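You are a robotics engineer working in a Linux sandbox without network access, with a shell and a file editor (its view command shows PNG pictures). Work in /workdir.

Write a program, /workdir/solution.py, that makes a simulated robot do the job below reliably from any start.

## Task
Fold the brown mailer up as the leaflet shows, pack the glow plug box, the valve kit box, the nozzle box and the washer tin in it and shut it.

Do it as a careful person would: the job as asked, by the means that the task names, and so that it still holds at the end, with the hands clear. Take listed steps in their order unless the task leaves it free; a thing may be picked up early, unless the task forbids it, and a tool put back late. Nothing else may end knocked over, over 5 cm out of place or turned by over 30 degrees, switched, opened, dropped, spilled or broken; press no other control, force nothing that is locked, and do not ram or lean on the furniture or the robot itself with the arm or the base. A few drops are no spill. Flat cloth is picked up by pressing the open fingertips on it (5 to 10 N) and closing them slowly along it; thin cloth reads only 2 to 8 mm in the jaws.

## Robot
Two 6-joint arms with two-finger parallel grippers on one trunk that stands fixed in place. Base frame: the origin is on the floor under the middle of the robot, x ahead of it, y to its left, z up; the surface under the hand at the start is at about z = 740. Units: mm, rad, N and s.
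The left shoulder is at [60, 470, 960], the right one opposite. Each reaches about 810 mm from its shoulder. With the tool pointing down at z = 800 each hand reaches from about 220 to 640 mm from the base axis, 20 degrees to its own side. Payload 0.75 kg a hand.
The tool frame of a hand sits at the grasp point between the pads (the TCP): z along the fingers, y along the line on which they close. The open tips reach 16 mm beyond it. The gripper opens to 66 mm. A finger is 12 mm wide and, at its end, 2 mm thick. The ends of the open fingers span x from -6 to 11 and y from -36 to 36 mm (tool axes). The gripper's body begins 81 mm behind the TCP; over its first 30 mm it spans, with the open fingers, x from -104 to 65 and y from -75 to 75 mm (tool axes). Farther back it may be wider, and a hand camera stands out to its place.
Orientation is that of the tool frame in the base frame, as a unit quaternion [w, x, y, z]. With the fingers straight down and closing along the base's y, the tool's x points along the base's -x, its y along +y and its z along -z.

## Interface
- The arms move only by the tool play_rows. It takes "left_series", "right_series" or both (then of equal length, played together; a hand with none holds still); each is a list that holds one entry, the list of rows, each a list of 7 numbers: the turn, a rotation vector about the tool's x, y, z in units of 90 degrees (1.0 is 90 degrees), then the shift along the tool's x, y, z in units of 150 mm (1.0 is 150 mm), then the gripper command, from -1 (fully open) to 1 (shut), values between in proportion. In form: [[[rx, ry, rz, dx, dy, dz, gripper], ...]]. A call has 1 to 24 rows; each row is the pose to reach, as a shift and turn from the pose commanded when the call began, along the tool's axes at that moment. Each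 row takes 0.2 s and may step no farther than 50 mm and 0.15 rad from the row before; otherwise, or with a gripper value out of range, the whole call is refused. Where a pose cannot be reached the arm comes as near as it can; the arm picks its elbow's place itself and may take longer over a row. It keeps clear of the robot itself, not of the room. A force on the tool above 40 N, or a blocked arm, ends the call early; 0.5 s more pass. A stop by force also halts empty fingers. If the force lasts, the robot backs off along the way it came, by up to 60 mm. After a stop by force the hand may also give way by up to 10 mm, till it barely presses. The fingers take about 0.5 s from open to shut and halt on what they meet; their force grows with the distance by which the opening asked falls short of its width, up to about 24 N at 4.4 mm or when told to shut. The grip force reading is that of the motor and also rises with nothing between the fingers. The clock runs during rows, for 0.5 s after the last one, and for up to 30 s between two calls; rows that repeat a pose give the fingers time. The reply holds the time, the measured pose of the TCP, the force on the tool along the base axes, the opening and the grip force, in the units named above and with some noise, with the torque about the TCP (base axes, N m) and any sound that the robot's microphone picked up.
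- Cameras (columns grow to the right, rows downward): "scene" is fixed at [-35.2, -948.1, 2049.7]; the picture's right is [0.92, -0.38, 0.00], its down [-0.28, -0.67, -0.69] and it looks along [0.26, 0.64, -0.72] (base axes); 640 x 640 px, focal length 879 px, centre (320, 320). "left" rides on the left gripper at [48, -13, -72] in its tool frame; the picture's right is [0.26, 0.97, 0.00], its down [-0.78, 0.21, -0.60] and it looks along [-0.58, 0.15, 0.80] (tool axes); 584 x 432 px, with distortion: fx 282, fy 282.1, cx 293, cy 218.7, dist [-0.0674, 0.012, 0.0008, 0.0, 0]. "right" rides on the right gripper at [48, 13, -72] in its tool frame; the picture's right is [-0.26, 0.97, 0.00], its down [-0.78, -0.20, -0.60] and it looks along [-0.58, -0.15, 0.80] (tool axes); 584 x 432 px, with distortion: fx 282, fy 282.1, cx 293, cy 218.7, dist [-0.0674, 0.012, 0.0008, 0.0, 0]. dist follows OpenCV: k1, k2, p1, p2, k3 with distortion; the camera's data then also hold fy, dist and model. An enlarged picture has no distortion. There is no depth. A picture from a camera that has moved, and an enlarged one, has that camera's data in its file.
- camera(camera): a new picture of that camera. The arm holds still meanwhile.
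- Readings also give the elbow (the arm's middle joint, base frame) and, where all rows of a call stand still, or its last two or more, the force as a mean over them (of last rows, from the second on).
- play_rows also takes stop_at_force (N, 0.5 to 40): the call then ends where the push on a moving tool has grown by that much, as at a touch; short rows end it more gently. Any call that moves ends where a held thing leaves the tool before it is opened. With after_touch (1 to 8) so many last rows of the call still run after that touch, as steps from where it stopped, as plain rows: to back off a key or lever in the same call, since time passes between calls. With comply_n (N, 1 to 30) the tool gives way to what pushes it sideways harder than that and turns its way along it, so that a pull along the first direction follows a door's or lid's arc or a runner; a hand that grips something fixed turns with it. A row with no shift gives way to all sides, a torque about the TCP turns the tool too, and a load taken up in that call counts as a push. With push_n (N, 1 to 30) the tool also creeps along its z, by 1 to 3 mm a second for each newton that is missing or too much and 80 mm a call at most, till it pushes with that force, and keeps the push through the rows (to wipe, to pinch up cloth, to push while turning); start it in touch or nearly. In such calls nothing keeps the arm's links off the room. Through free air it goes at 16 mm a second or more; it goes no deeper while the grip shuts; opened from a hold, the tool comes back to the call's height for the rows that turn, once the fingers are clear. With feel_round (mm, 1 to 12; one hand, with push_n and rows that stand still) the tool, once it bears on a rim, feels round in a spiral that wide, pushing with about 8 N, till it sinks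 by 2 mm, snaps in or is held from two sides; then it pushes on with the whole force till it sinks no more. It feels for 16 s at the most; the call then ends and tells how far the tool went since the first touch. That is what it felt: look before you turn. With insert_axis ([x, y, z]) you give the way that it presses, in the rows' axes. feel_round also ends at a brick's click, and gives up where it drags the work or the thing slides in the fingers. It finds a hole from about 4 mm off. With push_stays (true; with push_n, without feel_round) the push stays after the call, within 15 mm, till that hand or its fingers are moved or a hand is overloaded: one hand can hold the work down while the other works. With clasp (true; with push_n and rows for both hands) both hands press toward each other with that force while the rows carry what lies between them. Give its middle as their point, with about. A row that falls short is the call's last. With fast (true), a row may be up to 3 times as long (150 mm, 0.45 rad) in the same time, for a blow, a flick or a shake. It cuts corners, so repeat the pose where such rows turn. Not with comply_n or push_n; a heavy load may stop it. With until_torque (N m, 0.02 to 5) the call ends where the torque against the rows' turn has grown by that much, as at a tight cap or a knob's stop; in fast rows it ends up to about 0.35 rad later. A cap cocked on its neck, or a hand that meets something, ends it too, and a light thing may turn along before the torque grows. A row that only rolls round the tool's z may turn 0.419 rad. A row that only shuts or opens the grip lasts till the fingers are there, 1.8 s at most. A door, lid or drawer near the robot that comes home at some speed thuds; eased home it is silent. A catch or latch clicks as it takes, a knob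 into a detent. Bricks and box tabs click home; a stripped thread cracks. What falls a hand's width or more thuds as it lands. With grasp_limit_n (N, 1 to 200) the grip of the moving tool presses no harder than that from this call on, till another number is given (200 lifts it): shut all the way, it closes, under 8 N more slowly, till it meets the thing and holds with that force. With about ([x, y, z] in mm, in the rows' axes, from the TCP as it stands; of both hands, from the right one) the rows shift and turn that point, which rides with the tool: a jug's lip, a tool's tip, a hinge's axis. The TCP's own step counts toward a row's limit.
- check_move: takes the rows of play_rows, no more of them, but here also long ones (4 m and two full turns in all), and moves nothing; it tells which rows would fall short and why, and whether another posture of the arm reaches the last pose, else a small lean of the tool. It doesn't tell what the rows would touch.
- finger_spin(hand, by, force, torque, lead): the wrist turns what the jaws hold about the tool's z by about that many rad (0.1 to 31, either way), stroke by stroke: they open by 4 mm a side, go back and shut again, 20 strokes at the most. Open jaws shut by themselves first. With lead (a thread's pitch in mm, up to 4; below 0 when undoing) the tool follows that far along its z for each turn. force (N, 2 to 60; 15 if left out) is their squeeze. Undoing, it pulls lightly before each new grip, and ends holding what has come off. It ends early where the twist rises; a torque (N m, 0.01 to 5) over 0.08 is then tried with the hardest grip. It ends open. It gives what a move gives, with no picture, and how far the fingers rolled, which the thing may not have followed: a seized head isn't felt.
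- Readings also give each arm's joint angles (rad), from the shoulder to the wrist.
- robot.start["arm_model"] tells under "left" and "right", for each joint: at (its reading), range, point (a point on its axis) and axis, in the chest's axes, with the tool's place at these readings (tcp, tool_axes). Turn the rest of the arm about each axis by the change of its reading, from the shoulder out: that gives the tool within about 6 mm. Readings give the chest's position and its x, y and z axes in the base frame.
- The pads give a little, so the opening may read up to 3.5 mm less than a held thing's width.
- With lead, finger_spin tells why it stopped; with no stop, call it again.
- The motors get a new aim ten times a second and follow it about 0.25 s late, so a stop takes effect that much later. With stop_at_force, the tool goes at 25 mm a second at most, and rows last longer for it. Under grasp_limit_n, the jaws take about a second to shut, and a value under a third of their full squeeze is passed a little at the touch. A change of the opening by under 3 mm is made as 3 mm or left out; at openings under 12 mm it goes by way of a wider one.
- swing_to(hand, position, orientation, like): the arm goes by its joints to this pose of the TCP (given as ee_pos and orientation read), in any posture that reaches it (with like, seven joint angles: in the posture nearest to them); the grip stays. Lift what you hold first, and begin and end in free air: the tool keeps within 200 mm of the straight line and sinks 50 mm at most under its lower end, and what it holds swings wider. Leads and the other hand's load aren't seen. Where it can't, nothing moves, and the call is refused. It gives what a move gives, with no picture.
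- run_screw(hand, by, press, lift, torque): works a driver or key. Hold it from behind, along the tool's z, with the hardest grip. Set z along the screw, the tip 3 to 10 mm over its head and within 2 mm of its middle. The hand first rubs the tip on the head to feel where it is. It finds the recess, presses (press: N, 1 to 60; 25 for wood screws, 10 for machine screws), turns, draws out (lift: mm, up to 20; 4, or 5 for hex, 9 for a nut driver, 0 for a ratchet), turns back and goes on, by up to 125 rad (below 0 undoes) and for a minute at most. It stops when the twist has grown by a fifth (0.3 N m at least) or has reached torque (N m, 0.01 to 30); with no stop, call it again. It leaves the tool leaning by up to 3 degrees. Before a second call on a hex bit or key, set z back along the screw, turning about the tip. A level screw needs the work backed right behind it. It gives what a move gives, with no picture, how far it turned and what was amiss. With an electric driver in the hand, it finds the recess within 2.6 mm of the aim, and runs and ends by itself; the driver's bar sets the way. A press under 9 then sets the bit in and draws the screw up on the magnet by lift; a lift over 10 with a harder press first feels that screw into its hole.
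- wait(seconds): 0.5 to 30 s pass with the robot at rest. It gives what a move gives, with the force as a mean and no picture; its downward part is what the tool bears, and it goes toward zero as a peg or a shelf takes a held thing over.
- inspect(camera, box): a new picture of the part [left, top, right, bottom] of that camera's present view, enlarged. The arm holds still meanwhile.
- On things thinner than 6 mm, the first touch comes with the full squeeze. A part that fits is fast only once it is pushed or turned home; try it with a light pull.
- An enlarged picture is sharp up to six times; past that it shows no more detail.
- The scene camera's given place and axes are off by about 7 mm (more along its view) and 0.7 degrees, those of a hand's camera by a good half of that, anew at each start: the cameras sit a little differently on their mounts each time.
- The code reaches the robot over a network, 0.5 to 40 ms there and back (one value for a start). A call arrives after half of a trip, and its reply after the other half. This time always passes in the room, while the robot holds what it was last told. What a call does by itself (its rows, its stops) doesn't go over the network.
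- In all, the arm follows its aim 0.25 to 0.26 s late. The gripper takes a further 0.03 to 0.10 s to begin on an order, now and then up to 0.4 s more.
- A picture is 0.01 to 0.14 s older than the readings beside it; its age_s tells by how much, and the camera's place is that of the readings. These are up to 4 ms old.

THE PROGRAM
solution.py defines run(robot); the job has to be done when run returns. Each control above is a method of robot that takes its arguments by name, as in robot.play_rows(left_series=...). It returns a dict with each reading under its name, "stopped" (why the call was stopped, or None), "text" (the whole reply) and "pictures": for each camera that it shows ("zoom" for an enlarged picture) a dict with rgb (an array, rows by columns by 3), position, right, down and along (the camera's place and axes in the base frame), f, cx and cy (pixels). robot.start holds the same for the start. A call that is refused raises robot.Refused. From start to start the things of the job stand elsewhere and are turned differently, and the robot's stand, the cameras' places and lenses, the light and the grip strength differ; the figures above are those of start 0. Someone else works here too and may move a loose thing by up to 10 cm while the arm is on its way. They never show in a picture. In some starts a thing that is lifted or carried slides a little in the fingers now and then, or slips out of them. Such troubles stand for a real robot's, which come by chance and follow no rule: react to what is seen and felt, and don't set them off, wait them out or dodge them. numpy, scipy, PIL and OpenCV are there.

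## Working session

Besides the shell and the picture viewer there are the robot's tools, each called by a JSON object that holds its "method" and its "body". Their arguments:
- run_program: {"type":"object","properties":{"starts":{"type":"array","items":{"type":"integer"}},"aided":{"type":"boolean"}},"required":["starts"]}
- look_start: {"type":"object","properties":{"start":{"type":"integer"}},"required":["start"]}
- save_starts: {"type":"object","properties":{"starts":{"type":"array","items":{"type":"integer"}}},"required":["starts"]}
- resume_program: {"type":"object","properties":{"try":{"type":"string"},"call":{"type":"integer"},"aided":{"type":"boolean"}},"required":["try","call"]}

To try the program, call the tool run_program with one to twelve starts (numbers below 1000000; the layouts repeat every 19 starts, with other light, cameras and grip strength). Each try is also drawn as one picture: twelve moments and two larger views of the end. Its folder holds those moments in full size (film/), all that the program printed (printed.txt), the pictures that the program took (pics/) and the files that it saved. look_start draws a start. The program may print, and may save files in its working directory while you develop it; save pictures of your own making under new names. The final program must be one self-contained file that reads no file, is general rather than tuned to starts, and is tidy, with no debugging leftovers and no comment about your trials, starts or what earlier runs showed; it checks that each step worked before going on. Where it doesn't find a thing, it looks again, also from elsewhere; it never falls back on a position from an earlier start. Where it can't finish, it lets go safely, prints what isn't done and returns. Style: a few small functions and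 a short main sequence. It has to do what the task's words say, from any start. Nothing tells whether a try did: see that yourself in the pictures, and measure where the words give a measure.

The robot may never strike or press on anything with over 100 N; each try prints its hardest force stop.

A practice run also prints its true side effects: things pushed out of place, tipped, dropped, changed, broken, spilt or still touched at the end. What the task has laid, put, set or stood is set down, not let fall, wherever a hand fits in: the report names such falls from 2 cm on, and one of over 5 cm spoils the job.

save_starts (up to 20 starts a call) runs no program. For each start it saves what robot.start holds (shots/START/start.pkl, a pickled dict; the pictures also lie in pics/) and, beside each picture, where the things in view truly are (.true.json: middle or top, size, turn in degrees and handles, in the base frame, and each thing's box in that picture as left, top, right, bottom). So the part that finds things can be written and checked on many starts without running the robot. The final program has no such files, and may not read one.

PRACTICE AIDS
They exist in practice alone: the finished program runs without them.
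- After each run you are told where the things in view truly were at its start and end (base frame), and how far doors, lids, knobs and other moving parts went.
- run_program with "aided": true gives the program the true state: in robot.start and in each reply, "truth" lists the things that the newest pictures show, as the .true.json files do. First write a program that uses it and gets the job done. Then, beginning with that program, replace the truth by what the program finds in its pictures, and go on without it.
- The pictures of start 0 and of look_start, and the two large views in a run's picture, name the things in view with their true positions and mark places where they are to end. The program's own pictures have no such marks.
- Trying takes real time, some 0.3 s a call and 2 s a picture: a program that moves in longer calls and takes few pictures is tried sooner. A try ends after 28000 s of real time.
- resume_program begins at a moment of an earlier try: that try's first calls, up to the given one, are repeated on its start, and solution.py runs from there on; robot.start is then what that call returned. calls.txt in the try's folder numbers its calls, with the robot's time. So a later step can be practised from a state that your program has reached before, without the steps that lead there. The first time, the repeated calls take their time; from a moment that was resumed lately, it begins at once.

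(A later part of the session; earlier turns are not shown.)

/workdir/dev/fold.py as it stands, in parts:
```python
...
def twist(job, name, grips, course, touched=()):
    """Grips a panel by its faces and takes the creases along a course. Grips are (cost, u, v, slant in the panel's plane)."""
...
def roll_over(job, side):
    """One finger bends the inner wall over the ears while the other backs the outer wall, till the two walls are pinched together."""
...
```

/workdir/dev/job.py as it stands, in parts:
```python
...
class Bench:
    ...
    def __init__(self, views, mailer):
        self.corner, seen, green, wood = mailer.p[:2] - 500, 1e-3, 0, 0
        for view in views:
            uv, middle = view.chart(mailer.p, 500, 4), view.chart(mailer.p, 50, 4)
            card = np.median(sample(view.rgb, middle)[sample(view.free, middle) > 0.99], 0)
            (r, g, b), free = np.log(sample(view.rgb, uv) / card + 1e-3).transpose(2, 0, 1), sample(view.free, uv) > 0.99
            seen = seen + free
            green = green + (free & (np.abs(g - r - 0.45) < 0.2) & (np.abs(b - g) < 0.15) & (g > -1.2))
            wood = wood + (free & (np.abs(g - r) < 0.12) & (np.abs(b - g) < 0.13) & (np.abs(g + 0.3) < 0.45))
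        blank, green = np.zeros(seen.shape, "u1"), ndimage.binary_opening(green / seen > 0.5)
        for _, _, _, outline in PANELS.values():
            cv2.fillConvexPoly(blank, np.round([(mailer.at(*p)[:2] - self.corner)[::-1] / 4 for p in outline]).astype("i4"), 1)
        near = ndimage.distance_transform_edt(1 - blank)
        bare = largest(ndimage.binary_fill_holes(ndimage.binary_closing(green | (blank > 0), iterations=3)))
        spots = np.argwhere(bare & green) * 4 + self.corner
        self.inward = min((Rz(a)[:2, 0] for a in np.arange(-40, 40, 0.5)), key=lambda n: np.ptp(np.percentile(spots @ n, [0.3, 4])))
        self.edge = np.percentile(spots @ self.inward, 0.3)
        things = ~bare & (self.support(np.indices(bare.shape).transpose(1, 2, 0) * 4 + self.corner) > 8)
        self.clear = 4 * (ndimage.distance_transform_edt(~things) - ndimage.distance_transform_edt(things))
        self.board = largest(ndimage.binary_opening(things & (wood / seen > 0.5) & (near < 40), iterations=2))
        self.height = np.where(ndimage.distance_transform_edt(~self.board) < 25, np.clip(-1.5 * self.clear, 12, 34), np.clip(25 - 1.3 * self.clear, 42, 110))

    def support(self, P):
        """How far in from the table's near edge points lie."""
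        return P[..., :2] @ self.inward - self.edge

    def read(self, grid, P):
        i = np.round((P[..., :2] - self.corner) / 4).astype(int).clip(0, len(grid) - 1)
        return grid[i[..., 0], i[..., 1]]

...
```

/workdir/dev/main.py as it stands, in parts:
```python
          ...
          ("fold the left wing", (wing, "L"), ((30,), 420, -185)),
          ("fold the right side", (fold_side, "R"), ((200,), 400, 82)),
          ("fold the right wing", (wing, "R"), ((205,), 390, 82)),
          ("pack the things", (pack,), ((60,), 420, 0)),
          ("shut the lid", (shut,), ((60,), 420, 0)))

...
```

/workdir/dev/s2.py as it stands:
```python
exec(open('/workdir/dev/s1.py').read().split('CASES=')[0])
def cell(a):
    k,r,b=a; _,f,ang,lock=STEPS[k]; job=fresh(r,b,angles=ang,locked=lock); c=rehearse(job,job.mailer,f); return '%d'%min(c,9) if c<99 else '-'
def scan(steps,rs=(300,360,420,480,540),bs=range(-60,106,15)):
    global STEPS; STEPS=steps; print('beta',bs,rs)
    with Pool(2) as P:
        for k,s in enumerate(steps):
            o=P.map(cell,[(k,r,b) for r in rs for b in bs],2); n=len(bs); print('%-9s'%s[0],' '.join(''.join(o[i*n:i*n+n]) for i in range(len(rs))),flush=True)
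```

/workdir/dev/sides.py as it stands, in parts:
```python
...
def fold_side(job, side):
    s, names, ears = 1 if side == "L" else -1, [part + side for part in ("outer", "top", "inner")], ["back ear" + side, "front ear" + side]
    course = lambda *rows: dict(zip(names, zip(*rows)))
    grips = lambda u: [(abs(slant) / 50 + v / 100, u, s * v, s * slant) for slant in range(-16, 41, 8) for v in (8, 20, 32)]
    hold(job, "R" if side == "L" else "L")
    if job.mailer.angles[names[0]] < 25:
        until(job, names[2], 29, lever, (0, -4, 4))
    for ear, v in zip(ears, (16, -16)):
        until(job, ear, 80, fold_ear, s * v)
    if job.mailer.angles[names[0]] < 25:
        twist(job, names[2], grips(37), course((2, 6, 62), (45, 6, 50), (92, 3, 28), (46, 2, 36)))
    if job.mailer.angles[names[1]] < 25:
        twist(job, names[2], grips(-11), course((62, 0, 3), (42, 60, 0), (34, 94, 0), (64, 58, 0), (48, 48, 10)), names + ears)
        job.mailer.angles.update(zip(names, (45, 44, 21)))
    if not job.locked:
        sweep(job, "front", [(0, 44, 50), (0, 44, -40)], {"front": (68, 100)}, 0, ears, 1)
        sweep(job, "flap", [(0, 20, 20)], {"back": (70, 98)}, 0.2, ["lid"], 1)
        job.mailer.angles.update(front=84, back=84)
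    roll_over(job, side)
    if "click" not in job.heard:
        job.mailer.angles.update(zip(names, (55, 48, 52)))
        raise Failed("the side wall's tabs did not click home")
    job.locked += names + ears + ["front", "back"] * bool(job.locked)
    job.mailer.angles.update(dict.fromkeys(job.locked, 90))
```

```bash
cd /workdir/dev; cat see.py items.py pack.py s6.py off.py
```

```text
def panels():
    """The blank's panels: parent, a point on the crease, the way from the crease to the far edge, and the outline."""
    def both(half):
        return half + [(x, -y) for x, y in half[::-1]]

    found = {"base": (None, (0, 0), (1, 0), both([(-54, 93), (54, 93)])),
             "front": ("base", (-54, 0), (-1, 0), both([(-112, 11), (-112, 91), (-54, 91)])),
             "back": ("base", (54, 0), (1, 0), both([(54, 91), (112, 91)])),
             "lid": ("back", (112, 0), (1, 0), both([(112, 83), (217, 83)])),
             "flap": ("lid", (217, 0), (1, 0), both([(217, 78), (250, 78), (263, 73), (268.5, 60)]))}
    ear = [(57, 90), (57, 141.5), (94, 141.5), (108, 116), (109.5, 90)]
    for s, side in ((1, "L"), (-1, "R")):
        for name, parent, x, y, outline in (
                ("front ear", "front", -83, 90, [(-x, y) for x, y in ear]), ("back ear", "back", 83, 90, ear),
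                ("wing", "lid", 175, 82, [(113, 82), (121, 101), (132, 113), (145, 124), (158, 132), (193, 132), (209.5, 82)]),
                ("outer", "base", 0, 93, [(-55.5, 93), (-55.5, 151), (55.5, 151), (55.5, 93)]),
                ("top", "outer" + side, 0, 151, [(-55.5, 151), (-52, 158), (52, 158), (55.5, 151)]),
                ("inner", "top" + side, 0, 158, [(-51.5, 158), (-49, 216.5), (49, 216.5), (51.5, 158)])):
            found[name + side] = (parent, (x, s * y), (0, s), [(x, s * y) for x, y in outline])
    return {name: (parent, vec(*at, 1.5), vec(*way, 0), cv2.convexHull(np.array(outline, "f4"))[:, 0].astype(float))
            for name, (parent, at, way, outline) in found.items()}


def rims(step=4):
    """Points along every panel's outline, with the outward direction and the panel's number."""
    rows = []
    for k, (_, _, _, outline) in enumerate(PANELS.values()):
        for a, b in zip(outline, np.roll(outline, -1, 0)):
            length = np.linalg.norm(b - a)
            t, n = (b - a) / length, max(1, int((length - 3) / step))
            rows += [(*(a + t * (1.5 + f * (length - 3))), 1.5, t[1], -t[0], 0, k) for f in (np.arange(n) + 0.5) / n]
    rows = np.array(rows)
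    x, y = np.abs(rows[:, :2]).T
    rows = rows[~((rows[:, 0] < -111) & (y < 13) | (y > 216) & (x > 15) & (x < 41))]
    return rows[:, :3], rows[:, 3:6], rows[:, 6].astype(int)


PANELS = panels()
NAMES = list(PANELS)
RIM, RIM_OUT, RIM_PANEL = rims()


def width(name):
    """How far a panel reaches from its crease."""
    _, at, way, outline = PANELS[name]
    return ((outline - at[:2]) @ way[:2]).max()


class Mailer:
    """The place and axes of the mailer's base and the angle of each crease."""

    def __init__(self, p, R, angles=None):
        self.p, self.R, self.angles = p, R, dict(angles or dict.fromkeys(NAMES, 0.0))

    @property
    def bearing(self):
        return np.degrees(np.arctan2(self.R[1, 0], self.R[0, 0]))

    def at(self, x, y, z=0.0):
        return self.p + self.R @ vec(x, y, z)

    def levelled(self):
        return Mailer(vec(*self.p[:2], TABLE), Rz(self.bearing), self.angles)

    def bent(self, changes):
        """The mailer with other angles at some creases, and shifted or turned by the changes dx, dy and turn."""
        angles = {**self.angles, **changes}
        return Mailer(self.p + vec(angles.pop("dx", 0), angles.pop("dy", 0), 0), Rz(angles.pop("turn", 0)) @ self.R, angles)

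    def frames(self):
        """For each panel the turn and shift that take it from the flat blank into the room."""
        found = {"base": (self.R, self.at(0, 0))}
        folds = turn([cross(way, UP) * np.radians(self.angles[name]) for name, (_, _, way, _) in PANELS.items()])
        for E, (name, (parent, crease, _, _)) in zip(folds[1:], list(PANELS.items())[1:]):
            R, t = found[parent]
            found[name] = (R @ E, t + R @ (crease - E @ crease))
        return np.array([f[0] for f in found.values()]), np.array([f[1] for f in found.values()])

    def frame(self, name):
        """A panel's point on its crease and its axes: away from the crease, along it, and out of the inner face."""
        parent, at, way, _ = PANELS[name]
        R, t = (a[NAMES.index(name)] for a in self.frames())
        return R @ at + t, R @ np.c_[way, cross(UP, way), UP]

    def rim(self, eye):
        """The outline points on the faces turned to the eye, their outward directions and the faces' normals."""
        R, t = (a[RIM_PANEL] for a in self.frames())
        P, normal = np.einsum("nij,nj->ni", R, RIM) + t, R[:, :, 2]
        normal = normal * np.sign(((eye - P) * normal).sum(1))[:, None]
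        return P + 1.5 * normal, np.einsum("nij,nj->ni", R, RIM_OUT), normal

    def meets(self, eye, P):
        """How far along the lines of sight through P the first panel lies (1 is at P)."""
        first = np.full(len(P), np.inf)
        for R, t, (_, _, _, outline) in zip(*self.frames(), PANELS.values()):
            e, d = (eye - t) @ R, (P - eye) @ R
            f = (1.5 + 1.5 * np.sign(e[2]) - e[2]) / (d[:, 2] + 1e-9)
            hit, side = (e + f[:, None] * d)[:, None, :2] - outline, np.roll(outline, -1, 0) - outline
            inside = (side[:, 0] * hit[..., 1] - side[:, 1] * hit[..., 0] > 0).all(1) & (f > 0)
            first = np.where(inside, np.minimum(first, f), first)
        return first


class View:
    """A picture and the place it was taken from."""

    def __init__(self, picture, pose=None):
        self.picture = picture
        axes = Rotation.from_matrix(np.c_[picture["right"], picture["down"], picture["along"]]).as_matrix()
        self.p, self.R = pose or (vec(*picture["position"]), axes)
        self.rgb = cv2.GaussianBlur(picture["rgb"].astype("f4"), (0, 0), 0.7) + 8
        self.red = np.clip(np.log(self.rgb[..., 0] / self.rgb[..., 1]), -0.2, 0.25)
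        glare = np.clip((self.rgb[..., 0] - 245) / 12, 0, 1) * np.clip((255 - self.rgb[..., 2]) / 25, 0, 1)
        self.red = np.where(glare > 0, np.maximum(self.red, 0.2 * glare), self.red).astype("f4")
        self.free = np.ones(self.red.shape, "f4")

    def project(self, P, pose=None):
        p, R = pose or (self.p, self.R)
        c, C = self.picture, (P - p) @ R
        x, y = C[..., 0] / np.maximum(C[..., 2], 1), C[..., 1] / np.maximum(C[..., 2], 1)
        k1, k2, p1, p2, k3 = c.get("dist", np.zeros(5))
        r = np.minimum(x * x + y * y, 3)
        f = 1 + r * (k1 + r * (k2 + r * k3))
        x, y = x * f + 2 * p1 * x * y + p2 * (r + 2 * x * x), y * f + p1 * (r + 2 * y * y) + 2 * p2 * x * y
        return np.stack([c["cx"] + c["f"] * x - 0.5, c["cy"] + c.get("fy", c["f"]) * y - 0.5], -1)

    def hide_fingers(self, p, R, opening):
        for s in (1, -1):
            corners = p + (FINGER * vec(1, s, 1) + vec(0, s * opening / 2, 0)) @ R.T
            hull = cv2.convexHull(self.project(corners).clip(-3000, 3000).astype("i4"))
            cv2.fillConvexPoly(self.free, hull, 0)
        self.free = cv2.erode(self.free, np.ones((17, 17)))

    def chart(self, middle, half, cell, z=TABLE):
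        """The pixels that show a square of the level plane z; rows run along x and columns along y."""
        g = np.arange(-half, half, cell)
        return self.project(np.stack(np.broadcast_arrays(middle[0] + g[:, None], middle[1] + g, z), -1))


def sample(image, uv):
    uv = np.asarray(uv, "f4").reshape(len(uv), -1, 2)
    return cv2.remap(image, uv[..., 0], uv[..., 1], cv2.INTER_LINEAR)


def largest(mask):
    labels = ndimage.label(mask)[0]
    return labels == 1 + np.bincount(labels.ravel(), minlength=2)[1:].argmax()


def visible(view, mailer, among=slice(None)):
    """Which outline points can be seen, and which of them stand against something else than card."""
    P, out, normal = (a[among] for a in mailer.rim(view.p))
    ray = (P - view.p) / np.linalg.norm(P - view.p, axis=1)[:, None]
    slant = -(ray * normal).sum(1)
    seen = (sample(view.free, view.project(P))[:, 0] > 0.99) & (mailer.meets(view.p, P) > 0.985) & (slant > 0.15)
    behind = mailer.meets(view.p, P + out * (4 / np.maximum(slant, 0.4))[:, None])
    return seen & (behind > 1.04), np.isinf(behind)


def edges(view, mailer, reach, panels=range(len(NAMES))):
    """Searches across the outline for the picture's edge: its pixels, their normals and how clear it is."""
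    index = np.flatnonzero(np.isin(RIM_PANEL, panels))
    seen, clear = visible(view, mailer, index)
    index, clear = (a[seen & (clear | (reach <= 4))] for a in (index, clear))
    P, out, normal = (a[index] for a in mailer.rim(view.p))
    if len(index) < 5:
        return index, P[:, :2], P[:, :2], np.zeros(len(index))
    uv = view.project(P)
    t = view.project(P + cross(out, normal)) - uv
    n = t[:, ::-1] * (1, -1) / np.linalg.norm(t, axis=1)[:, None]
    n *= np.sign((n * (view.project(P + out) - uv)).sum(1))[:, None]
    s = np.arange(-reach - 3.5, reach + 3.6, 0.5)
    line = uv[:, None] + s[:, None] * n[:, None]
    rgb, red, free, s = sample(view.rgb, line), sample(view.red, line), sample(view.free, line), s[7:-7]
    a, b = rgb[:, 5:-9], rgb[:, 9:-5]
    step = np.linalg.norm(a - b, axis=2) / (np.linalg.norm(rgb[:, 2:-12] + rgb[:, 12:-2], axis=2) + 100) * 2
    gate = np.where(clear[:, None], np.clip((red[:, :-14] - red[:, 14:]) / 0.2, 0, 1), 0.6)
    score = step * gate * free[:, :-14] * free[:, 14:] * (1 - 0.3 * (s / reach) ** 2)
    i, k = np.arange(len(index)), score.argmax(1).clip(1, len(s) - 2)
    bend = np.minimum(step[i, k - 1] - 2 * step[i, k] + step[i, k + 1], -1e-6)
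    shift = s[k] + np.clip(0.25 * (step[i, k - 1] - step[i, k + 1]) / bend, -0.3, 0.3)
    return index, uv + shift[:, None] * n, n, np.clip(score[i, k] / 0.06 - 0.6, 0, 1)


def settle(misses, x, weight, noise):
    """A robust Gauss-Newton step on parameters of unit spread; gives them and the misses that remain."""
    e = misses(x)
    J = np.stack([(misses(x + d) - e) / 1e-3 for d in np.eye(len(x)) * 1e-3], 1)
    for _ in range(4):
        w = weight / (1 + (e / noise) ** 2) ** 2 / (2 * noise) ** 2
        d = -np.linalg.solve(J.T @ (J * w[:, None]) + np.eye(len(x)), J.T @ (w * e) + x)
        x, e = x + d, e + J @ d
    return x, e


def fit(view, first, doubts, reaches, spread=(20, 20, 1.5, 0.005, 0.005, 0.1)):
    """Moves the mailer and the creases named in doubts (degrees) till the outline lies on the picture's edges."""
    spread = np.r_[spread, list(doubts.values())]
    x = np.zeros(len(spread))

    def model(x):
        x = x * spread
        angles = {**first.angles, **{name: first.angles[name] + d for name, d in zip(doubts, x[6:])}}
        return Mailer(first.p + x[:3], turn(x[3:6]) @ first.R, angles)

    for reach in reaches:
        index, uv, n, weight = edges(view, model(x), reach)
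        x, e = settle(lambda x: ((view.project(model(x).rim(view.p)[0][index]) - uv) * n).sum(1), x, weight, max(reach / 4, 0.6))
    view.matched = (index, (weight > 0.3) & (np.abs(e) < 1.5))
    return model(x), view.matched[1].sum() / max(len(index), 30)


def fit_lens(arm, pictures):
    """Finds how the camera truly sits on the hand from the outline of the open fingers."""
    view, spread = View({**pictures[0], "rgb": np.max([p["rgb"] for p in pictures], 0)}), np.repeat([3.5, 0.005], 3)
    lines = (((-5, 0, 0), (10, 0, 0), 0.15, 0.85), ((5, 2.4, 0), (0.21, 0.4, -1), 2, 30), ((-5, 0, 0), (-0.35, 0.09, -1), 2, 30))
    P, along = np.array([[(vec(*p) + vec(0, arm.opening / 2, 0) + k * vec(*d)) * (1, s, 1), vec(*d) * (1, s, 1)]
                         for s in (1, -1) for p, d, a, b in lines for k in np.linspace(a, b, 9)]).transpose(1, 0, 2)
    x, lens = np.zeros(6), lambda x: (arm.mount[0] + x[:3] * spread[:3], turn(x[3:] * spread[3:]) @ arm.mount[1])
    for reach in (40, 25, 15, 8, 4, 3, 2):
        uv = view.project(P, lens(x))
        n = (view.project(P + along / 10, lens(x)) - uv)[:, ::-1] * (1, -1)
        n *= (np.sign((n * (uv - uv.reshape(2, -1, 2).mean(1).repeat(27, 0))).sum(1)) / np.linalg.norm(n, axis=1))[:, None]
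        s = np.arange(-reach - 1, reach + 1.1, 0.25)
        light = sample(view.rgb.max(2), uv[:, None] + s[:, None] * n[:, None])
        rise = light[:, 8:] - light[:, :-8]
        uv = uv + s[4:-4][rise.argmax(1), None] * n
        x, e = settle(lambda x: ((view.project(P, lens(x)) - uv) * n).sum(1), x, rise.max(1) > 15, max(reach / 4, 0.4))
    if (np.abs(e) < 1).mean() < 0.7:
        raise Failed(f"the {arm.name} fingers were not found in the picture")
    arm.lens = lens(x)


def search(view, mailer, middle, half, turns):
    """Where the mailer's flat parts match the red-to-green steps of the table's plane best."""
    uv = view.chart(middle, half + 300, 4, TABLE + 3)
    chart, known = sample(view.red, uv), sample(view.free, uv)
    chart = cv2.GaussianBlur((np.where(np.abs(chart) > 0.249, 0.1, chart) * known).astype("f4"), (0, 0), 1.2)
    level, sky, best = Mailer(np.zeros(3), np.eye(3), mailer.angles), vec(0, 0, 1e5), (-np.inf,)
    P, out, _ = level.rim(sky)
    lone = np.isinf(level.meets(sky, P + 7 * out)) & (P[:, 2] < 6)
    for angle in turns:
        pattern = np.zeros((151, 151), "f4")
        for sign in (1, -1):
            np.add.at(pattern, tuple(np.round(((P - sign * 7 * out)[lone] @ Rz(angle).T)[:, :2] / 4 + 75).astype(int).T), sign)
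        match = cv2.matchTemplate(chart, pattern, cv2.TM_CCORR)
        i, j = np.unravel_index(match.argmax(), match.shape)
        best = max(best, (match[i, j], middle[0] - half + 4 * i, middle[1] - half + 4 * j, angle))
    return Mailer(vec(*best[1:3], TABLE), Rz(best[3]), mailer.angles)


def locate(view, mailer, half, turns):
    """The place nearby at which the outline of the mailer, folded as it is, has red within and green without."""
    seen, clear = visible(view, mailer)
    (P, out, _), red = (a[seen & clear][::2] for a in mailer.rim(view.p)), cv2.GaussianBlur(view.red, (0, 0), 2)
    shifts, best = np.array(list(product(*[np.arange(-half, half + 1, 6)] * 2, [0]))), (-np.inf, 0, 0)
    for angle in turns:
        within, without = (view.project((P + d * out - mailer.p) @ Rz(angle).T + mailer.p + shifts[:, None]) for d in (-5, 5))
        score = ((sample(red, within) - sample(red, without)) * sample(view.free, within) * sample(view.free, without)).sum(1)
        best = max(best, (score.max(), score.argmax(), angle))
    return Mailer(mailer.p + shifts[best[1]], Rz(best[2]) @ mailer.R, mailer.angles)


def borne_by(name):
    """The numbers of the panels that turn with a crease."""
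    return [NAMES.index(name)] + [k for child, panel in PANELS.items() if panel[0] == name for k in borne_by(child)]


def gauge(view, mailer, name):
    """The angle of a crease at which its panels' outline lies best on the picture's edges, and how well."""
    def score(angle):
        bent = mailer.bent({name: angle})
        index, uv, n, weight = edges(view, bent, 4, borne_by(name))
        miss = ((view.project(bent.rim(view.p)[0][index]) - uv) * n).sum(1)
        return (weight[1:] * (np.abs(np.diff(miss)) < 0.7) * (np.abs(miss[1:]) < 3.3) - 0.35).sum() - abs(angle - mailer.angles[name]) / 40

    return max((score(angle), angle) for angle in np.arange(0, min(130, mailer.angles[name] + 40), 3.0))[::-1]


class Thing:
    """A thing to pack: its size and hue, where it enters the box and ends (x, y), its turn there and the hand's roll."""

    def __init__(self, name, size, hue, entry, end, turned, roll):
        self.name, self.size, self.hue, self.round = name, vec(*size), hue, size[0] == size[1]
        self.entry, self.end, self.turned, self.roll, self.spins = entry, end, turned, roll, range(0, 360, 20 if self.round else 180)
        self.p, self.bearing, self.checked = None, 0.0, False

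    def rim(self, bearing):
        """Points round its outline, from its middle."""
        ring = WAYS if self.round else vec((1, 1), (1, -1), (-1, 1), (-1, -1))
        return ring * self.size[:2] / 2 @ Rz(bearing)[:2, :2].T


WAYS = np.array([Rz(a)[:2, 0] for a in range(0, 360, 10)])
PITCHES = range(-48, 49, 12)
THINGS = (("glow plug box", (104, 22, 20), (195, 255), (12, 0), (12, 0), 90, -24),
          ("washer tin", (43, 43, 18), (-25, 16), (-22, -4), (4, -4), 0, 0),
          ("nozzle box", (58, 26, 20), (36, 72), (-13, -52), (-3, -49), 0, -10),
          ("valve kit box", (62, 36, 18), (85, 175), (-13, 48), (-4, 45), 0, 10))


def match(thing, hull, eye):
    """Lays a thing's silhouette on an outline in the plane of its top: the miss, its middle and its bearing."""
    rims = np.array([thing.rim(bearing) for bearing in range(0, 180, 180 if thing.round else 2)])
    middles, reach = np.tile(hull.mean(0), (len(rims), 1)), (hull @ WAYS.T).max(0)
    for _ in range(3):
        top = rims + middles[:, None]
        foot = eye[:2] + (top - eye[:2]) * eye[2] / (eye[2] + thing.size[2])
        miss = reach - (np.hstack([top, foot]) @ WAYS.T).max(1)
        middles = middles + 2 * miss @ WAYS / len(WAYS)
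    miss = miss.std(1) + np.abs(miss.mean(1) + 1) / 3
    return miss.min(), *middles[miss.argmin()], 2.0 * miss.argmin()


def spot(view, thing, near, half, floor=BOARD):
    """Finds a thing by its colour and outline round a place, on the board or else lower down, and notes where it is."""
    uv, found = view.chart(near, half, 1, floor + thing.size[2]), [(2.5,)]
    hue, colour, light = cv2.cvtColor(sample(view.rgb - 8, uv), cv2.COLOR_RGB2HSV).transpose(2, 0, 1)
    fitting = ((hue - thing.hue[0]) % 360 < np.ptp(thing.hue)) & (light > 25) & (sample(view.free, uv) > 0.5)
    glare = (colour < 0.13) & (light > 200)
    for least, more in product(np.arange(0.13, 0.75, 0.08), (False, glare)):
        mask = cv2.morphologyEx((fitting & (colour > least) | more).astype("u1"), cv2.MORPH_CLOSE, np.ones((7, 7)))
        for contour in cv2.findContours(mask, cv2.RETR_LIST, cv2.CHAIN_APPROX_SIMPLE)[0]:
            hull = cv2.convexHull(contour)
            if cv2.contourArea(contour, True) < 0 and 0.55 < cv2.contourArea(hull) / thing.size[:2].prod() < 2.8:
                found.append(match(thing, hull[:, 0, ::-1] + vec(*near[:2]) - half, view.p - (floor + thing.size[2]) * UP))
    miss, *place = min(found); LAST[:] = sorted(round(float(f[0]), 1) for f in found)[:3]
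    if place:
        thing.p, thing.bearing = vec(*place[:2], floor + thing.size[2] / 2), place[2]
        around = sample(view.red, view.project(thing.p + np.c_[WAYS * (thing.size[:2] / 2 + 14), WAYS[:, 0] * 0] @ Rz(thing.bearing).T))
        if floor == BOARD and (around < 0).mean() > 0.6:
            return spot(view, thing, thing.p, 110, TABLE)
    return bool(place)


def hover(job, target, side):
    """Takes the camera that gets there best over a place, a little to one side, and gives its picture."""
    def best(arm):
        p = job.station(arm, target, HANDS, 260)
        q, room = arm.solve(p, HANDS)
        aside = np.linalg.norm((p + HANDS @ arm.mount[0] - target - side)[:, :2], axis=1)
        cost = strain(q, room) + aside / 50 + np.linalg.norm(q - arm.aim, axis=1) / 6 + crowding(job, arm, p, HANDS, 66, job.mailer, (), 30, False)
        return cost.min(), arm, q[cost.argmin()]

    _, arm, q = min(map(best, job.arms), key=lambda found: found[0]); log('hover', arm.name, round(_, 1))
    make_room(job, arm)
    go(job, arm, q)
    return job.picture(arm)


def find(job, thing):
    """Looks for a thing where it was last seen, then all over the table."""
    places = [vec(430, y, BOARD) for y in (-110, -280, 60)] + [job.mailer.p]
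    for k, place in enumerate([thing.p] * (thing.p is not None) + places * 2):
        view = hover(job, place, Rz(140 * k) @ vec(-80, 0, 0))
        seen = [other for other in job.things if spot(view, other, place, 250)]; log('find', *['%s %s %d' % (t.name[:4], t.p, t.bearing) for t in seen])
        if thing in seen:
            return
    raise Failed(f"the {thing.name} was not found")


def inside(job, thing):
    rim = (np.c_[thing.rim(thing.bearing), 0 * thing.rim(0)[:, 0]] + thing.p - job.mailer.p) @ job.mailer.R
    return (np.abs(rim[:, :2]) < (58, 86)).all()


def ease(job, arm, poses, gap, raised):
    """The cost of the easiest of some poses (own cost, position, axes, option) that are reached from straight above, and its option."""
    own, p, R = (np.array([pose[k] for pose in poses]) for k in range(3))
    cost = own + np.max([strain(*arm.solve(p + up * UP, R)) for up in (0, 85)], 0)
    cost += crowding(job, arm, p + raised * UP, R, gap, job.mailer, (), 2, False)
    return cost.min(), poses[cost.argmin()][3]


def clearings(job):
    """Level, free places that both hands reach: on the bare table, or where a packed thing stood."""
    P = np.array(list(product(range(280, 440, 20), range(-80, 121, 20), [TABLE])))
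    P = [*P[np.minimum(job.bench.read(job.bench.clear, P), job.bench.support(P)) > 55], *job.vacated]
    taken = np.vstack([cloud(job.mailer, NAMES)] + [thing.p for thing in job.things if thing.p is not None])
    return [p for p in P if np.linalg.norm((taken - p)[:, :2], axis=1).min() > 85]


def setting(job, thing, pitch, spin, place, up, at):
    """The hand's pose that holds a thing over a place or, without one, over a spot in the box."""
    A = job.mailer.R @ Rz(thing.turned) @ Rx(thing.roll) if place is None else np.eye(3)
    p, R = job.mailer.at(*at, 3) if place is None else place, A @ Rz(spin) @ Ry(pitch) @ DOWN
    return p + np.abs(A[2]) @ thing.size / 2 * UP + up * A[:, 2] + 3 * R[:, 2], R


def transfer(job, thing):
    """Sets a thing in the box or, where no hand reaches both, on a clearing between the hands. Tells whether it is in the box."""
    def pick(pitch, spin, roll, up=0):
        R = Rz(thing.bearing + spin) @ Rx(roll) @ Ry(pitch) @ DOWN
        return thing.p + (3 - abs(roll) / 5) * R[:, 2] + up * UP, R

    def put(pitch, spin, place, up=0, at=thing.entry):
        return setting(job, thing, pitch, spin, place, up, at)

    def detour(place):
        far = lambda p: np.linalg.norm((p - job.left.points[1])[:2])
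        return 0 if place is None else 3 + max(0, far(place) - 540) / 25 + 9 * (far(place) > far(thing.p) - 20)

    def plan(arm, pitch, places):
        spins = thing.spins
        a, grip = ease(job, arm, [(abs(r) / 15, *pick(pitch, s, r), (pitch, s, r)) for s in spins for r in (0, -11, 11, -22, 22)], wide, 20)
        b, goal = ease(job, arm, [(detour(p), *put(pitch, s, p, 0, thing.end), (pitch, s, p)) for p in places for s in (spins if p is None else range(0, 360, 20))],
                       thing.size[1] + 5, 20 * (places[0] is not None))
        return a + b + abs(pitch) / 40, arm, grip, goal

    def holds():
        return abs(arm.opening - thing.size[1] + 1) < 6

    wide, others = min(66, thing.size[1] + 24), clearings(job)
    cost, arm, grip, goal = min((plan(arm, pitch, places) for arm in job.arms for pitch in PITCHES
                                 for places in ([None], others) if places), key=lambda found: found[0])
    log('transfer', thing.name, round(cost, 1), arm.name, grip, goal)
    if cost > 12:
        raise Failed(f"the {thing.name} is out of reach")
    make_room(job, arm)
    (p, R), before, bearing = pick(*grip), thing.p, thing.bearing
    go(job, arm, arm.solve(p + R @ vec(20, 0, -45) + 25 * UP, R)[0])
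    if not (spot(job.picture(arm), thing, before, 110) or thing.checked or FAKE(job)):
        log('nospot', LAST); find(job, thing)
        thing.checked = np.linalg.norm(thing.p - before) < 8
        return False
    thing.checked = False
    thing.bearing = bearing + (thing.bearing - bearing + 90) % 180 - 90; log('close', LAST[0], thing.p - before, thing.bearing - bearing)
    if np.linalg.norm(thing.p - before) > 25 or abs(thing.bearing - bearing) > 15:
        return False
    job.move(arm, (*pick(*grip, 30), wide), pick(*grip, 12), pick(*grip), step=20, rest=1)
    job.move(arm, (None, None, 0), rest=8, grasp_limit_n=9); show(job, 'grip', arm)
    job.move(arm, pick(*grip, 10), pick(*grip, 85))
    if holds():
        go(job, arm, arm.solve(*put(*goal, 80))[0], True)
    if holds() and goal[2] is None and not look(job, arm):
        go(job, arm, arm.solve(*pick(*grip, 85))[0], True)
        goal = (grip[0], thing.bearing + grip[1], thing.p - thing.size[2] / 2 * UP)
    if not holds():
        job.move(arm, (None, None, 66)); log('lost')
        return find(job, thing)
    job.move(arm, put(*goal, 70), put(*goal, 20), put(*goal, 8), put(*goal, 2), put(*goal, 2, thing.end), put(*goal, -1, thing.end), step=15, rest=1); show(job, 'put', arm)
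    job.move(arm, (None, None, thing.size[1] + 5), rest=2)
    job.move(arm, put(*goal, 25, thing.end), put(*goal, 85), step=15, grasp_limit_n=200)
    job.vacated.append(thing.p - thing.size[2] / 2 * UP)
    thing.p, thing.bearing = put(*goal, 3, thing.end)[0], goal[1] * (not thing.round)
    return goal[2] is None


def stow(job, thing):
    if thing.p is None:
        find(job, thing)
    for _ in range(7):
        job.bench.level(thing.p)
        if inside(job, thing) or transfer(job, thing):
            return job.things.remove(thing)
    raise Failed(f"the {thing.name} could not be put in the box")


def pack(job):
    stand_back(job)
    for thing in job.things[:]:
        poses = [(abs(pitch) / 40, *setting(job, thing, pitch, spin, None, 0, thing.end), None) for pitch in PITCHES for spin in thing.spins]
        job.costs.append(ease(job, job.left, poses, thing.size[1] + 5, 0)[0])
        if job.real:
            stow(job, thing)
exec(open('/workdir/dev/off.py').read())
import time, io, contextlib
from multiprocessing import Pool
survey=lambda *a:None
def log(*a):
    if not QUIET and a[0] in SHOW: print('  ',*a)
SHOW=('here','there','way') if 'v' in sys.argv else ()
def one(run):
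    out=io.StringIO()
    with contextlib.redirect_stdout(out):
        job=load(run,'cal'); job=Rehearsal(job,job.mailer); print(run,end=': '); ims=[]
        for k,(task,stage,wish) in enumerate(STAGES):
            t=time.process_time(); job.costs=[0]; m0=job.mailer
            if k==0: draw_bench(job,'/tmp/b%s.png'%run); ims.append(cv2.imread('/tmp/b%s.png'%run))
            try: arrange(job,stage,wish); moved=np.linalg.norm(job.mailer.at(99,0)-m0.at(99,0))>3; stage[0](job,*stage[1:])
            except Failed as e: print(k,'FAILED',e); break
            d=job.mailer.p-job.left.points[1]
            print('[%d %s%.1f %ds]'%(k,int(moved)*('(%d,%d) r%d b%d '%(*job.mailer.p[:2],np.hypot(*d[:2]),(job.mailer.bearing-np.degrees(np.arctan2(d[1],d[0]))+60)%360-60)),max(job.costs),time.process_time()-t),end=' ')
            if k in (0,1,2,4): draw_bench(job,'/tmp/b%s.png'%run); ims.append(cv2.imread('/tmp/b%s.png'%run))
    return out.getvalue(), np.hstack([i[30:200,20:230] for i in (ims+[ims[0]*0]*5)[:5]])
if __name__=='__main__':
    runs=[os.path.basename(d) for a in sys.argv[1:] if a!='v' for d in sorted(glob.glob('/workdir/runs/'+a)) if os.path.exists(d+'/mark_cal.json')]; ims=[]
    with Pool(2) as P:
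        for o,im in P.imap(one,runs): print(re.sub(' +',' ',o),flush=True); ims.append(im)
    cv2.imwrite('/workdir/pics/m.png',np.vstack(ims))
# offline: the program's parts with the state of a mark, and a run's pictures as views
import os; os.environ['OMP_NUM_THREADS']=os.environ['OPENBLAS_NUM_THREADS']='1'
import glob, json, pickle, sys
D='/workdir/dev/'
for f_ in ('base.py','see.py','job.py','plan.py','fold.py','sides.py','items.py','pack.py','lid.py','place.py','main.py','dbg.py'):
    if os.path.exists(D+f_): exec(compile(open(D+f_).read(),f_,'exec'))
def log(*a):
    if not QUIET or 'loud' in DEBUG: print(*a)
def load(run, name):
    d=sorted(glob.glob('/workdir/runs/'+run+('' if 'start' in run else '*')))[0]; globals()['STATE']=json.load(open(f'{d}/mark_{name}.json'))
    class Fake: start=pickle.load(open('/workdir/shots/0/start.pkl','rb')); Refused=Exception
    job=begin(Fake()); job.dir=d
    for a in job.arms: a.raw=a.aim-a.zero; a.opening=a.gap
    return job
def shot(job, f, opening=66):
    pic=json.load(open(f[:-4]+'.json')); pic['rgb']=cv2.imread(f)[...,::-1]; view=View(pic)
    if 'left' in f or 'right' in f:
        arm=job.left if 'left' in f else job.right; R=view.R@arm.mount[1].T
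        q=arm.solve(view.p-R@arm.mount[0]+arm.offset,R)[0]+arm.zero; view.p,view.R=arm.eye(q); view.hide_fingers(*arm.chain(q)[:2],opening)
    return view
def files(job, pat='*'): return [f for f in sorted(glob.glob(job.dir+'/pics/'+pat+'.png')) if '/000_' not in f]
```

```bash
cd /workdir/dev; mkdir -p bak10; cp base.py see.py job.py plan.py fold.py sides.py items.py pack.py lid.py place.py main.py dbg.py bak10/
python3 - <<'E'
import re
def sub(f,a,b,n=1):
    s=open(f).read(); assert a in s,(f,a); open(f,'w').write(s.replace(a,b,n))
sub('sides.py','(48, 48, 10)), names + ears)','(48, 48, 10)), names + ears + ["front", "back"])')
sub('job.py','''        things = ~bare & (self.support(np.indices(bare.shape).transpose(1, 2, 0) * 4 + self.corner) > 8)
''','''        depth = self.support(np.indices(bare.shape).transpose(1, 2, 0) * 4 + self.corner)
        things = ~bare & (depth > 8)
''')
sub('job.py','(near < 40), iterations=2))','(near < 40) & (depth < 300), iterations=2))')
sub('main.py','((200,), 400, 82)','((228,), 400, 82)')
sub('main.py','((205,), 390, 82)','((228,), 390, 82)')
sub('main.py','(pack,), ((60,), 420, 0)','(pack,), ((60, 235), 420, 0)')
sub('main.py','(shut,), ((60,), 420, 0)','(shut,), ((60, 245), 420, 0)')
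E
time python3 s6.py '069*'
```

```text
069_start11: [0 (384,156) r451 b56 0.6 5s] [1 (336,132) r436 b50 1.2 9s] [2 (408,132) r485 b19 2.9 28s] [3 (408,228) r423 b29 1.2 3s] [4 (324,132) r428 b226 1.5 12s] [5 0.9 1s] [6 0.7 0s] [7 1.3 1s] 
069_start12: 0 FAILED there is no place where the hands can do it

069_start13: [0 (384,324) r355 b33 0.9 7s] [1 1.6 5s] [2 (360,276) r357 b17 2.6 45s] [3 (372,288) r361 b30 1.1 2s] [4 (360,180) r417 b229 1.2 14s] [5 1.0 1s] [6 0.6 0s] [7 1.3 1s] 
069_start5: [0 1.8 2s] 1 FAILED there is no place where the hands can do it

069_start7: [0 (408,180) r453 b77 1.4 1s] [1 (348,180) r408 b50 1.3 6s] [2 (420,180) r462 b18 2.8 45s] [3 (408,228) r423 b29 1.1 3s] [4 (348,180) r408 b230 1.6 13s] [5 1.2 2s] [6 0.6 0s] [7 1.2 1s] 
real	2m35.768s
user	3m22.504s
sys	0m32.368s
```

```bash
cd /workdir/dev; cat s7.py; python3 s6.py v '069_start11' 2>&1 | cut -c1-150 | sed -n 1,60p
```

```text
exec(open('/workdir/dev/s1.py').read().split('CASES=')[0])
DEBUG += ['loud','q']; exec(open('plan.py').read().replace('[o[1:] for o in sorted(options)[:2]]','[o[1:] for o in options if o[2]==32 and o[3] in (8,16,24) and o[4]==1]'))
j=load('069_start7','cal')
for x,y,b in ((444,204,-25),):
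    j.mailer=Mailer(vec(x,y,740),Rz(b)).bent({'front':84,'back':84,'innerL':36,'back earL':30}); print(rehearse(j,j.mailer,fold_side,'L'),WHY)
069_start11: here [352.6 142.3 740. ] 12 3.181743519781403 [3.7 3.2 0.3 0.5] []
 way [384. 156. 740.] 12 0 1.5
 there 1.5 1.5 [0.6 0.5 0.3 0.5] []
 way [384. 156. 740.] 12 0 1.5
[0 (384,156) r451 b56 0.6 5s] here [384. 156. 740.] 12 4.384157996050942 [1.1 1.1 3.4 4.9 4.1 0.6] []
 way [336. 132. 740.] 0 -12 1.0
 there 1.0 1.2294263937106171 [0.6 0.6 0.3 0.8 1.2 1.2 0.6] []
[1 (336,132) r436 b50 1.2 9s] here [336. 132. 740.] 0 inf [1.3] [Failed('the left hand cannot reach [350. 235. 759.]'), 2]
 way [420. 168. 740.] -20 -20 0.0
 there 0.0 inf [0.3 0.9 0.8] [Failed('the left hand cannot reach [411. 307. 754.]'), 4]
 way [384. 156. 740.] -20 -20 0.0
 there 0.1 inf [0.3 0.9 0.7] [Failed('the left hand cannot reach [378. 293. 755.]'), 4]
 way [408. 132. 740.] -25 -25 0.0
 there 0.0 2.879351961711563 [0.4 0.7 0.5 1.1 2.9 0.2 0.8 2. ] [Failed('the left hand cannot reach [378. 293. 755.]'), 4]
 way [408. 180. 740.] -30 -30 0.0
 there 0.1 2.879351961711563 [0.4 0.9 0.7 4.6] [Failed('the left hand has no way to get there'), 5]
 way [372. 144. 740.] -10 -10 0.0
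 there 0.0 2.879351961711563 [0.3 1.1 0.7] [Failed('the left hand has no way to get there'), 4]
 way [456. 180. 740.] -20 -20 0.0
 there 0.0 2.879351961711563 [0.3 0.9 0.6] [Failed('the left hand cannot reach [459. 310. 756.]'), 4]
[2 (408,132) r485 b19 2.9 27s] here [408. 132. 740.] -25 2.1083163758317154 [2.6 1.7] [Failed('the left hand cannot reach [459. 310. 756.]'), 4]
 way [408. 228. 740.] -5 20 0.0
 there 0.1 1.2365452911761932 [0.4 1.2 1.1] [Failed('the left hand cannot reach [459. 310. 756.]'), 4]
[3 (408,228) r423 b29 1.2 3s] here [408. 228. 740.] -5 inf [] [Failed('the right hand has no way to get there'), 1]
 way [324. 132. 740.] 175 -180 0.0
 there 0.1 1.5440831436793223 [0.6 1.1 1.1 0.9 0.3 1.5 0.3 1.1] [Failed('the right hand has no way to get there'), 1]
[4 (324,132) r428 b226 1.5 12s] here [324. 132. 740.] 175 0.44203068539248436 [0.5 0.9] [Failed('the right hand has no way to get there'), 1]
[5 0.9 1s] here [324. 132. 740.] 175 0.2264368504055213 [0.1 0.7 0.3 0.3] [Failed('the right hand has no way to get there'), 1]
[6 0.7 0s] here [324. 132. 740.] 175 0.8204923454366693 [1.3 0.4] [Failed('the right hand has no way to get there'), 1]
[7 1.3 1s] 
```

```bash
cd /workdir/dev; cat s1.py; cat s5.py
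```

```text
exec(open('/workdir/dev/off.py').read())
import time
from multiprocessing import Pool
def fresh(r,beta,phi=-42,angles={},locked=[]):
    job=load('069_start7','cal'); job.bench.clear=job.bench.clear*0+300; job.locked=list(locked)
    job.mailer=Mailer(vec(60,470,740)+Rz(phi)@vec(r,0,0),Rz(phi+beta)).bent({**angles,**dict.fromkeys(locked,90)}); return job
LL=['outerL','topL','innerL','front earL','back earL']; RR=[n[:-1]+'R' for n in LL]+['front','back']
CASES={'walls':(lambda j:raise_walls(j),{},[]),'sideL':(lambda j:fold_side(j,'L'),dict(front=83,back=83),[]),'sideR':(lambda j:fold_side(j,'R'),dict(front=85,back=85),LL),
 'wingR':(lambda j:wing(j,'R'),{},LL+RR),'wingL':(lambda j:wing(j,'L'),dict(wingR=95),LL+RR),'shut':(lambda j:shut(j),dict(wingR=95,wingL=95),LL+RR)}
def one(a):
    k,r,b=a; f,ang,lock=CASES[k]; job=fresh(r,b,angles=ang,locked=lock); t=time.process_time(); c=rehearse(job,job.mailer,f)
    return ('%.1f@%d'%(c,np.argmax(SCAN)) if c<99 else 'X@%d'%len(SCAN)),time.process_time()-t
if __name__=='__main__':
    if 'nohold' in sys.argv: hold=lambda *a:None
    k=sys.argv[1]; rs=eval(sys.argv[2]); bs=eval(sys.argv[3]); print(k,' '.join('%7d'%b for b in bs))
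    with Pool(2) as P:
        for r in rs:
            o=P.map(one,[(k,r,b) for b in bs],1); print(r,' ',' '.join('%7s'%x[0] for x in o),' %.0fs'%max(x[1] for x in o),flush=True)
exec(open('/workdir/dev/s2.py').read())
e='back earL'; t=['back','wingL']
def tw(a0,a1): return ('%d-%d'%(a0,a1),lambda j:twist(j,e,[(abs(s+37)/50,22,-3,s) for s in range(-60,-9,7)],{'back':(0,95,46),e:(a0,a1,(a0+a1)/2)},t),{e:36,'front':84},[])
scan([tw(*a) for a in ((56,30),(56,56),(75,30),(75,55),(75,75),(56,80),(90,90))],rs=(340,400,460,500,540),bs=range(-45,91,15))
```

```bash
cd /workdir/dev; cat s2.py; cat > s8.py <<'E'
exec(open('/workdir/dev/s2.py').read())
names=['outerL','topL','innerL']; ears=['back earL','front earL']; s=1
course = lambda *rows: dict(zip(names, zip(*rows)))
grips = lambda u: [(abs(slant) / 50 + v / 100, u, s * v, s * slant) for slant in range(-16, 41, 8) for v in (8, 20, 32)]
A={'front':84,'back':84,'back earL':88,'front earL':88}
scan([('twA',lambda j:twist(j, names[2], grips(37), course((2, 6, 62), (45, 6, 50), (92, 3, 28), (46, 2, 36))),{**A,'innerL':36},[]),
('twB',lambda j:twist(j, names[2], grips(-11), course((62, 0, 3), (42, 60, 0), (34, 94, 0), (64, 58, 0), (48, 48, 10)), names + ears+['front','back']),{**A,'innerL':36,'outerL':46},[]),
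('roll',lambda j:roll_over(j,'L'),{**A,'innerL':21,'outerL':45,'topL':44},[])],rs=(360,400,440,480,520),bs=range(-30,61,10))
E
time python3 s8.py
```

```text
exec(open('/workdir/dev/s1.py').read().split('CASES=')[0])
def cell(a):
    k,r,b=a; _,f,ang,lock=STEPS[k]; job=fresh(r,b,angles=ang,locked=lock); c=rehearse(job,job.mailer,f); return '%d'%min(c,9) if c<99 else '-'
def scan(steps,rs=(300,360,420,480,540),bs=range(-60,106,15)):
    global STEPS; STEPS=steps; print('beta',bs,rs)
    with Pool(2) as P:
        for k,s in enumerate(steps):
            o=P.map(cell,[(k,r,b) for r in rs for b in bs],2); n=len(bs); print('%-9s'%s[0],' '.join(''.join(o[i*n:i*n+n]) for i in range(len(rs))),flush=True)
beta range(-30, 61, 10) (360, 400, 440, 480, 520)
twA       11111112-- 110001122- 1100001123 -100001111 -110000111
twB       122222---- 1222222--- 1222222-25 2222222-22 2----22212
roll      100-222-45 100-222215 -10-222212 -11-112222 --1-1122-5
real	1m2.048s
user	2m0.358s
sys	0m0.180s
```

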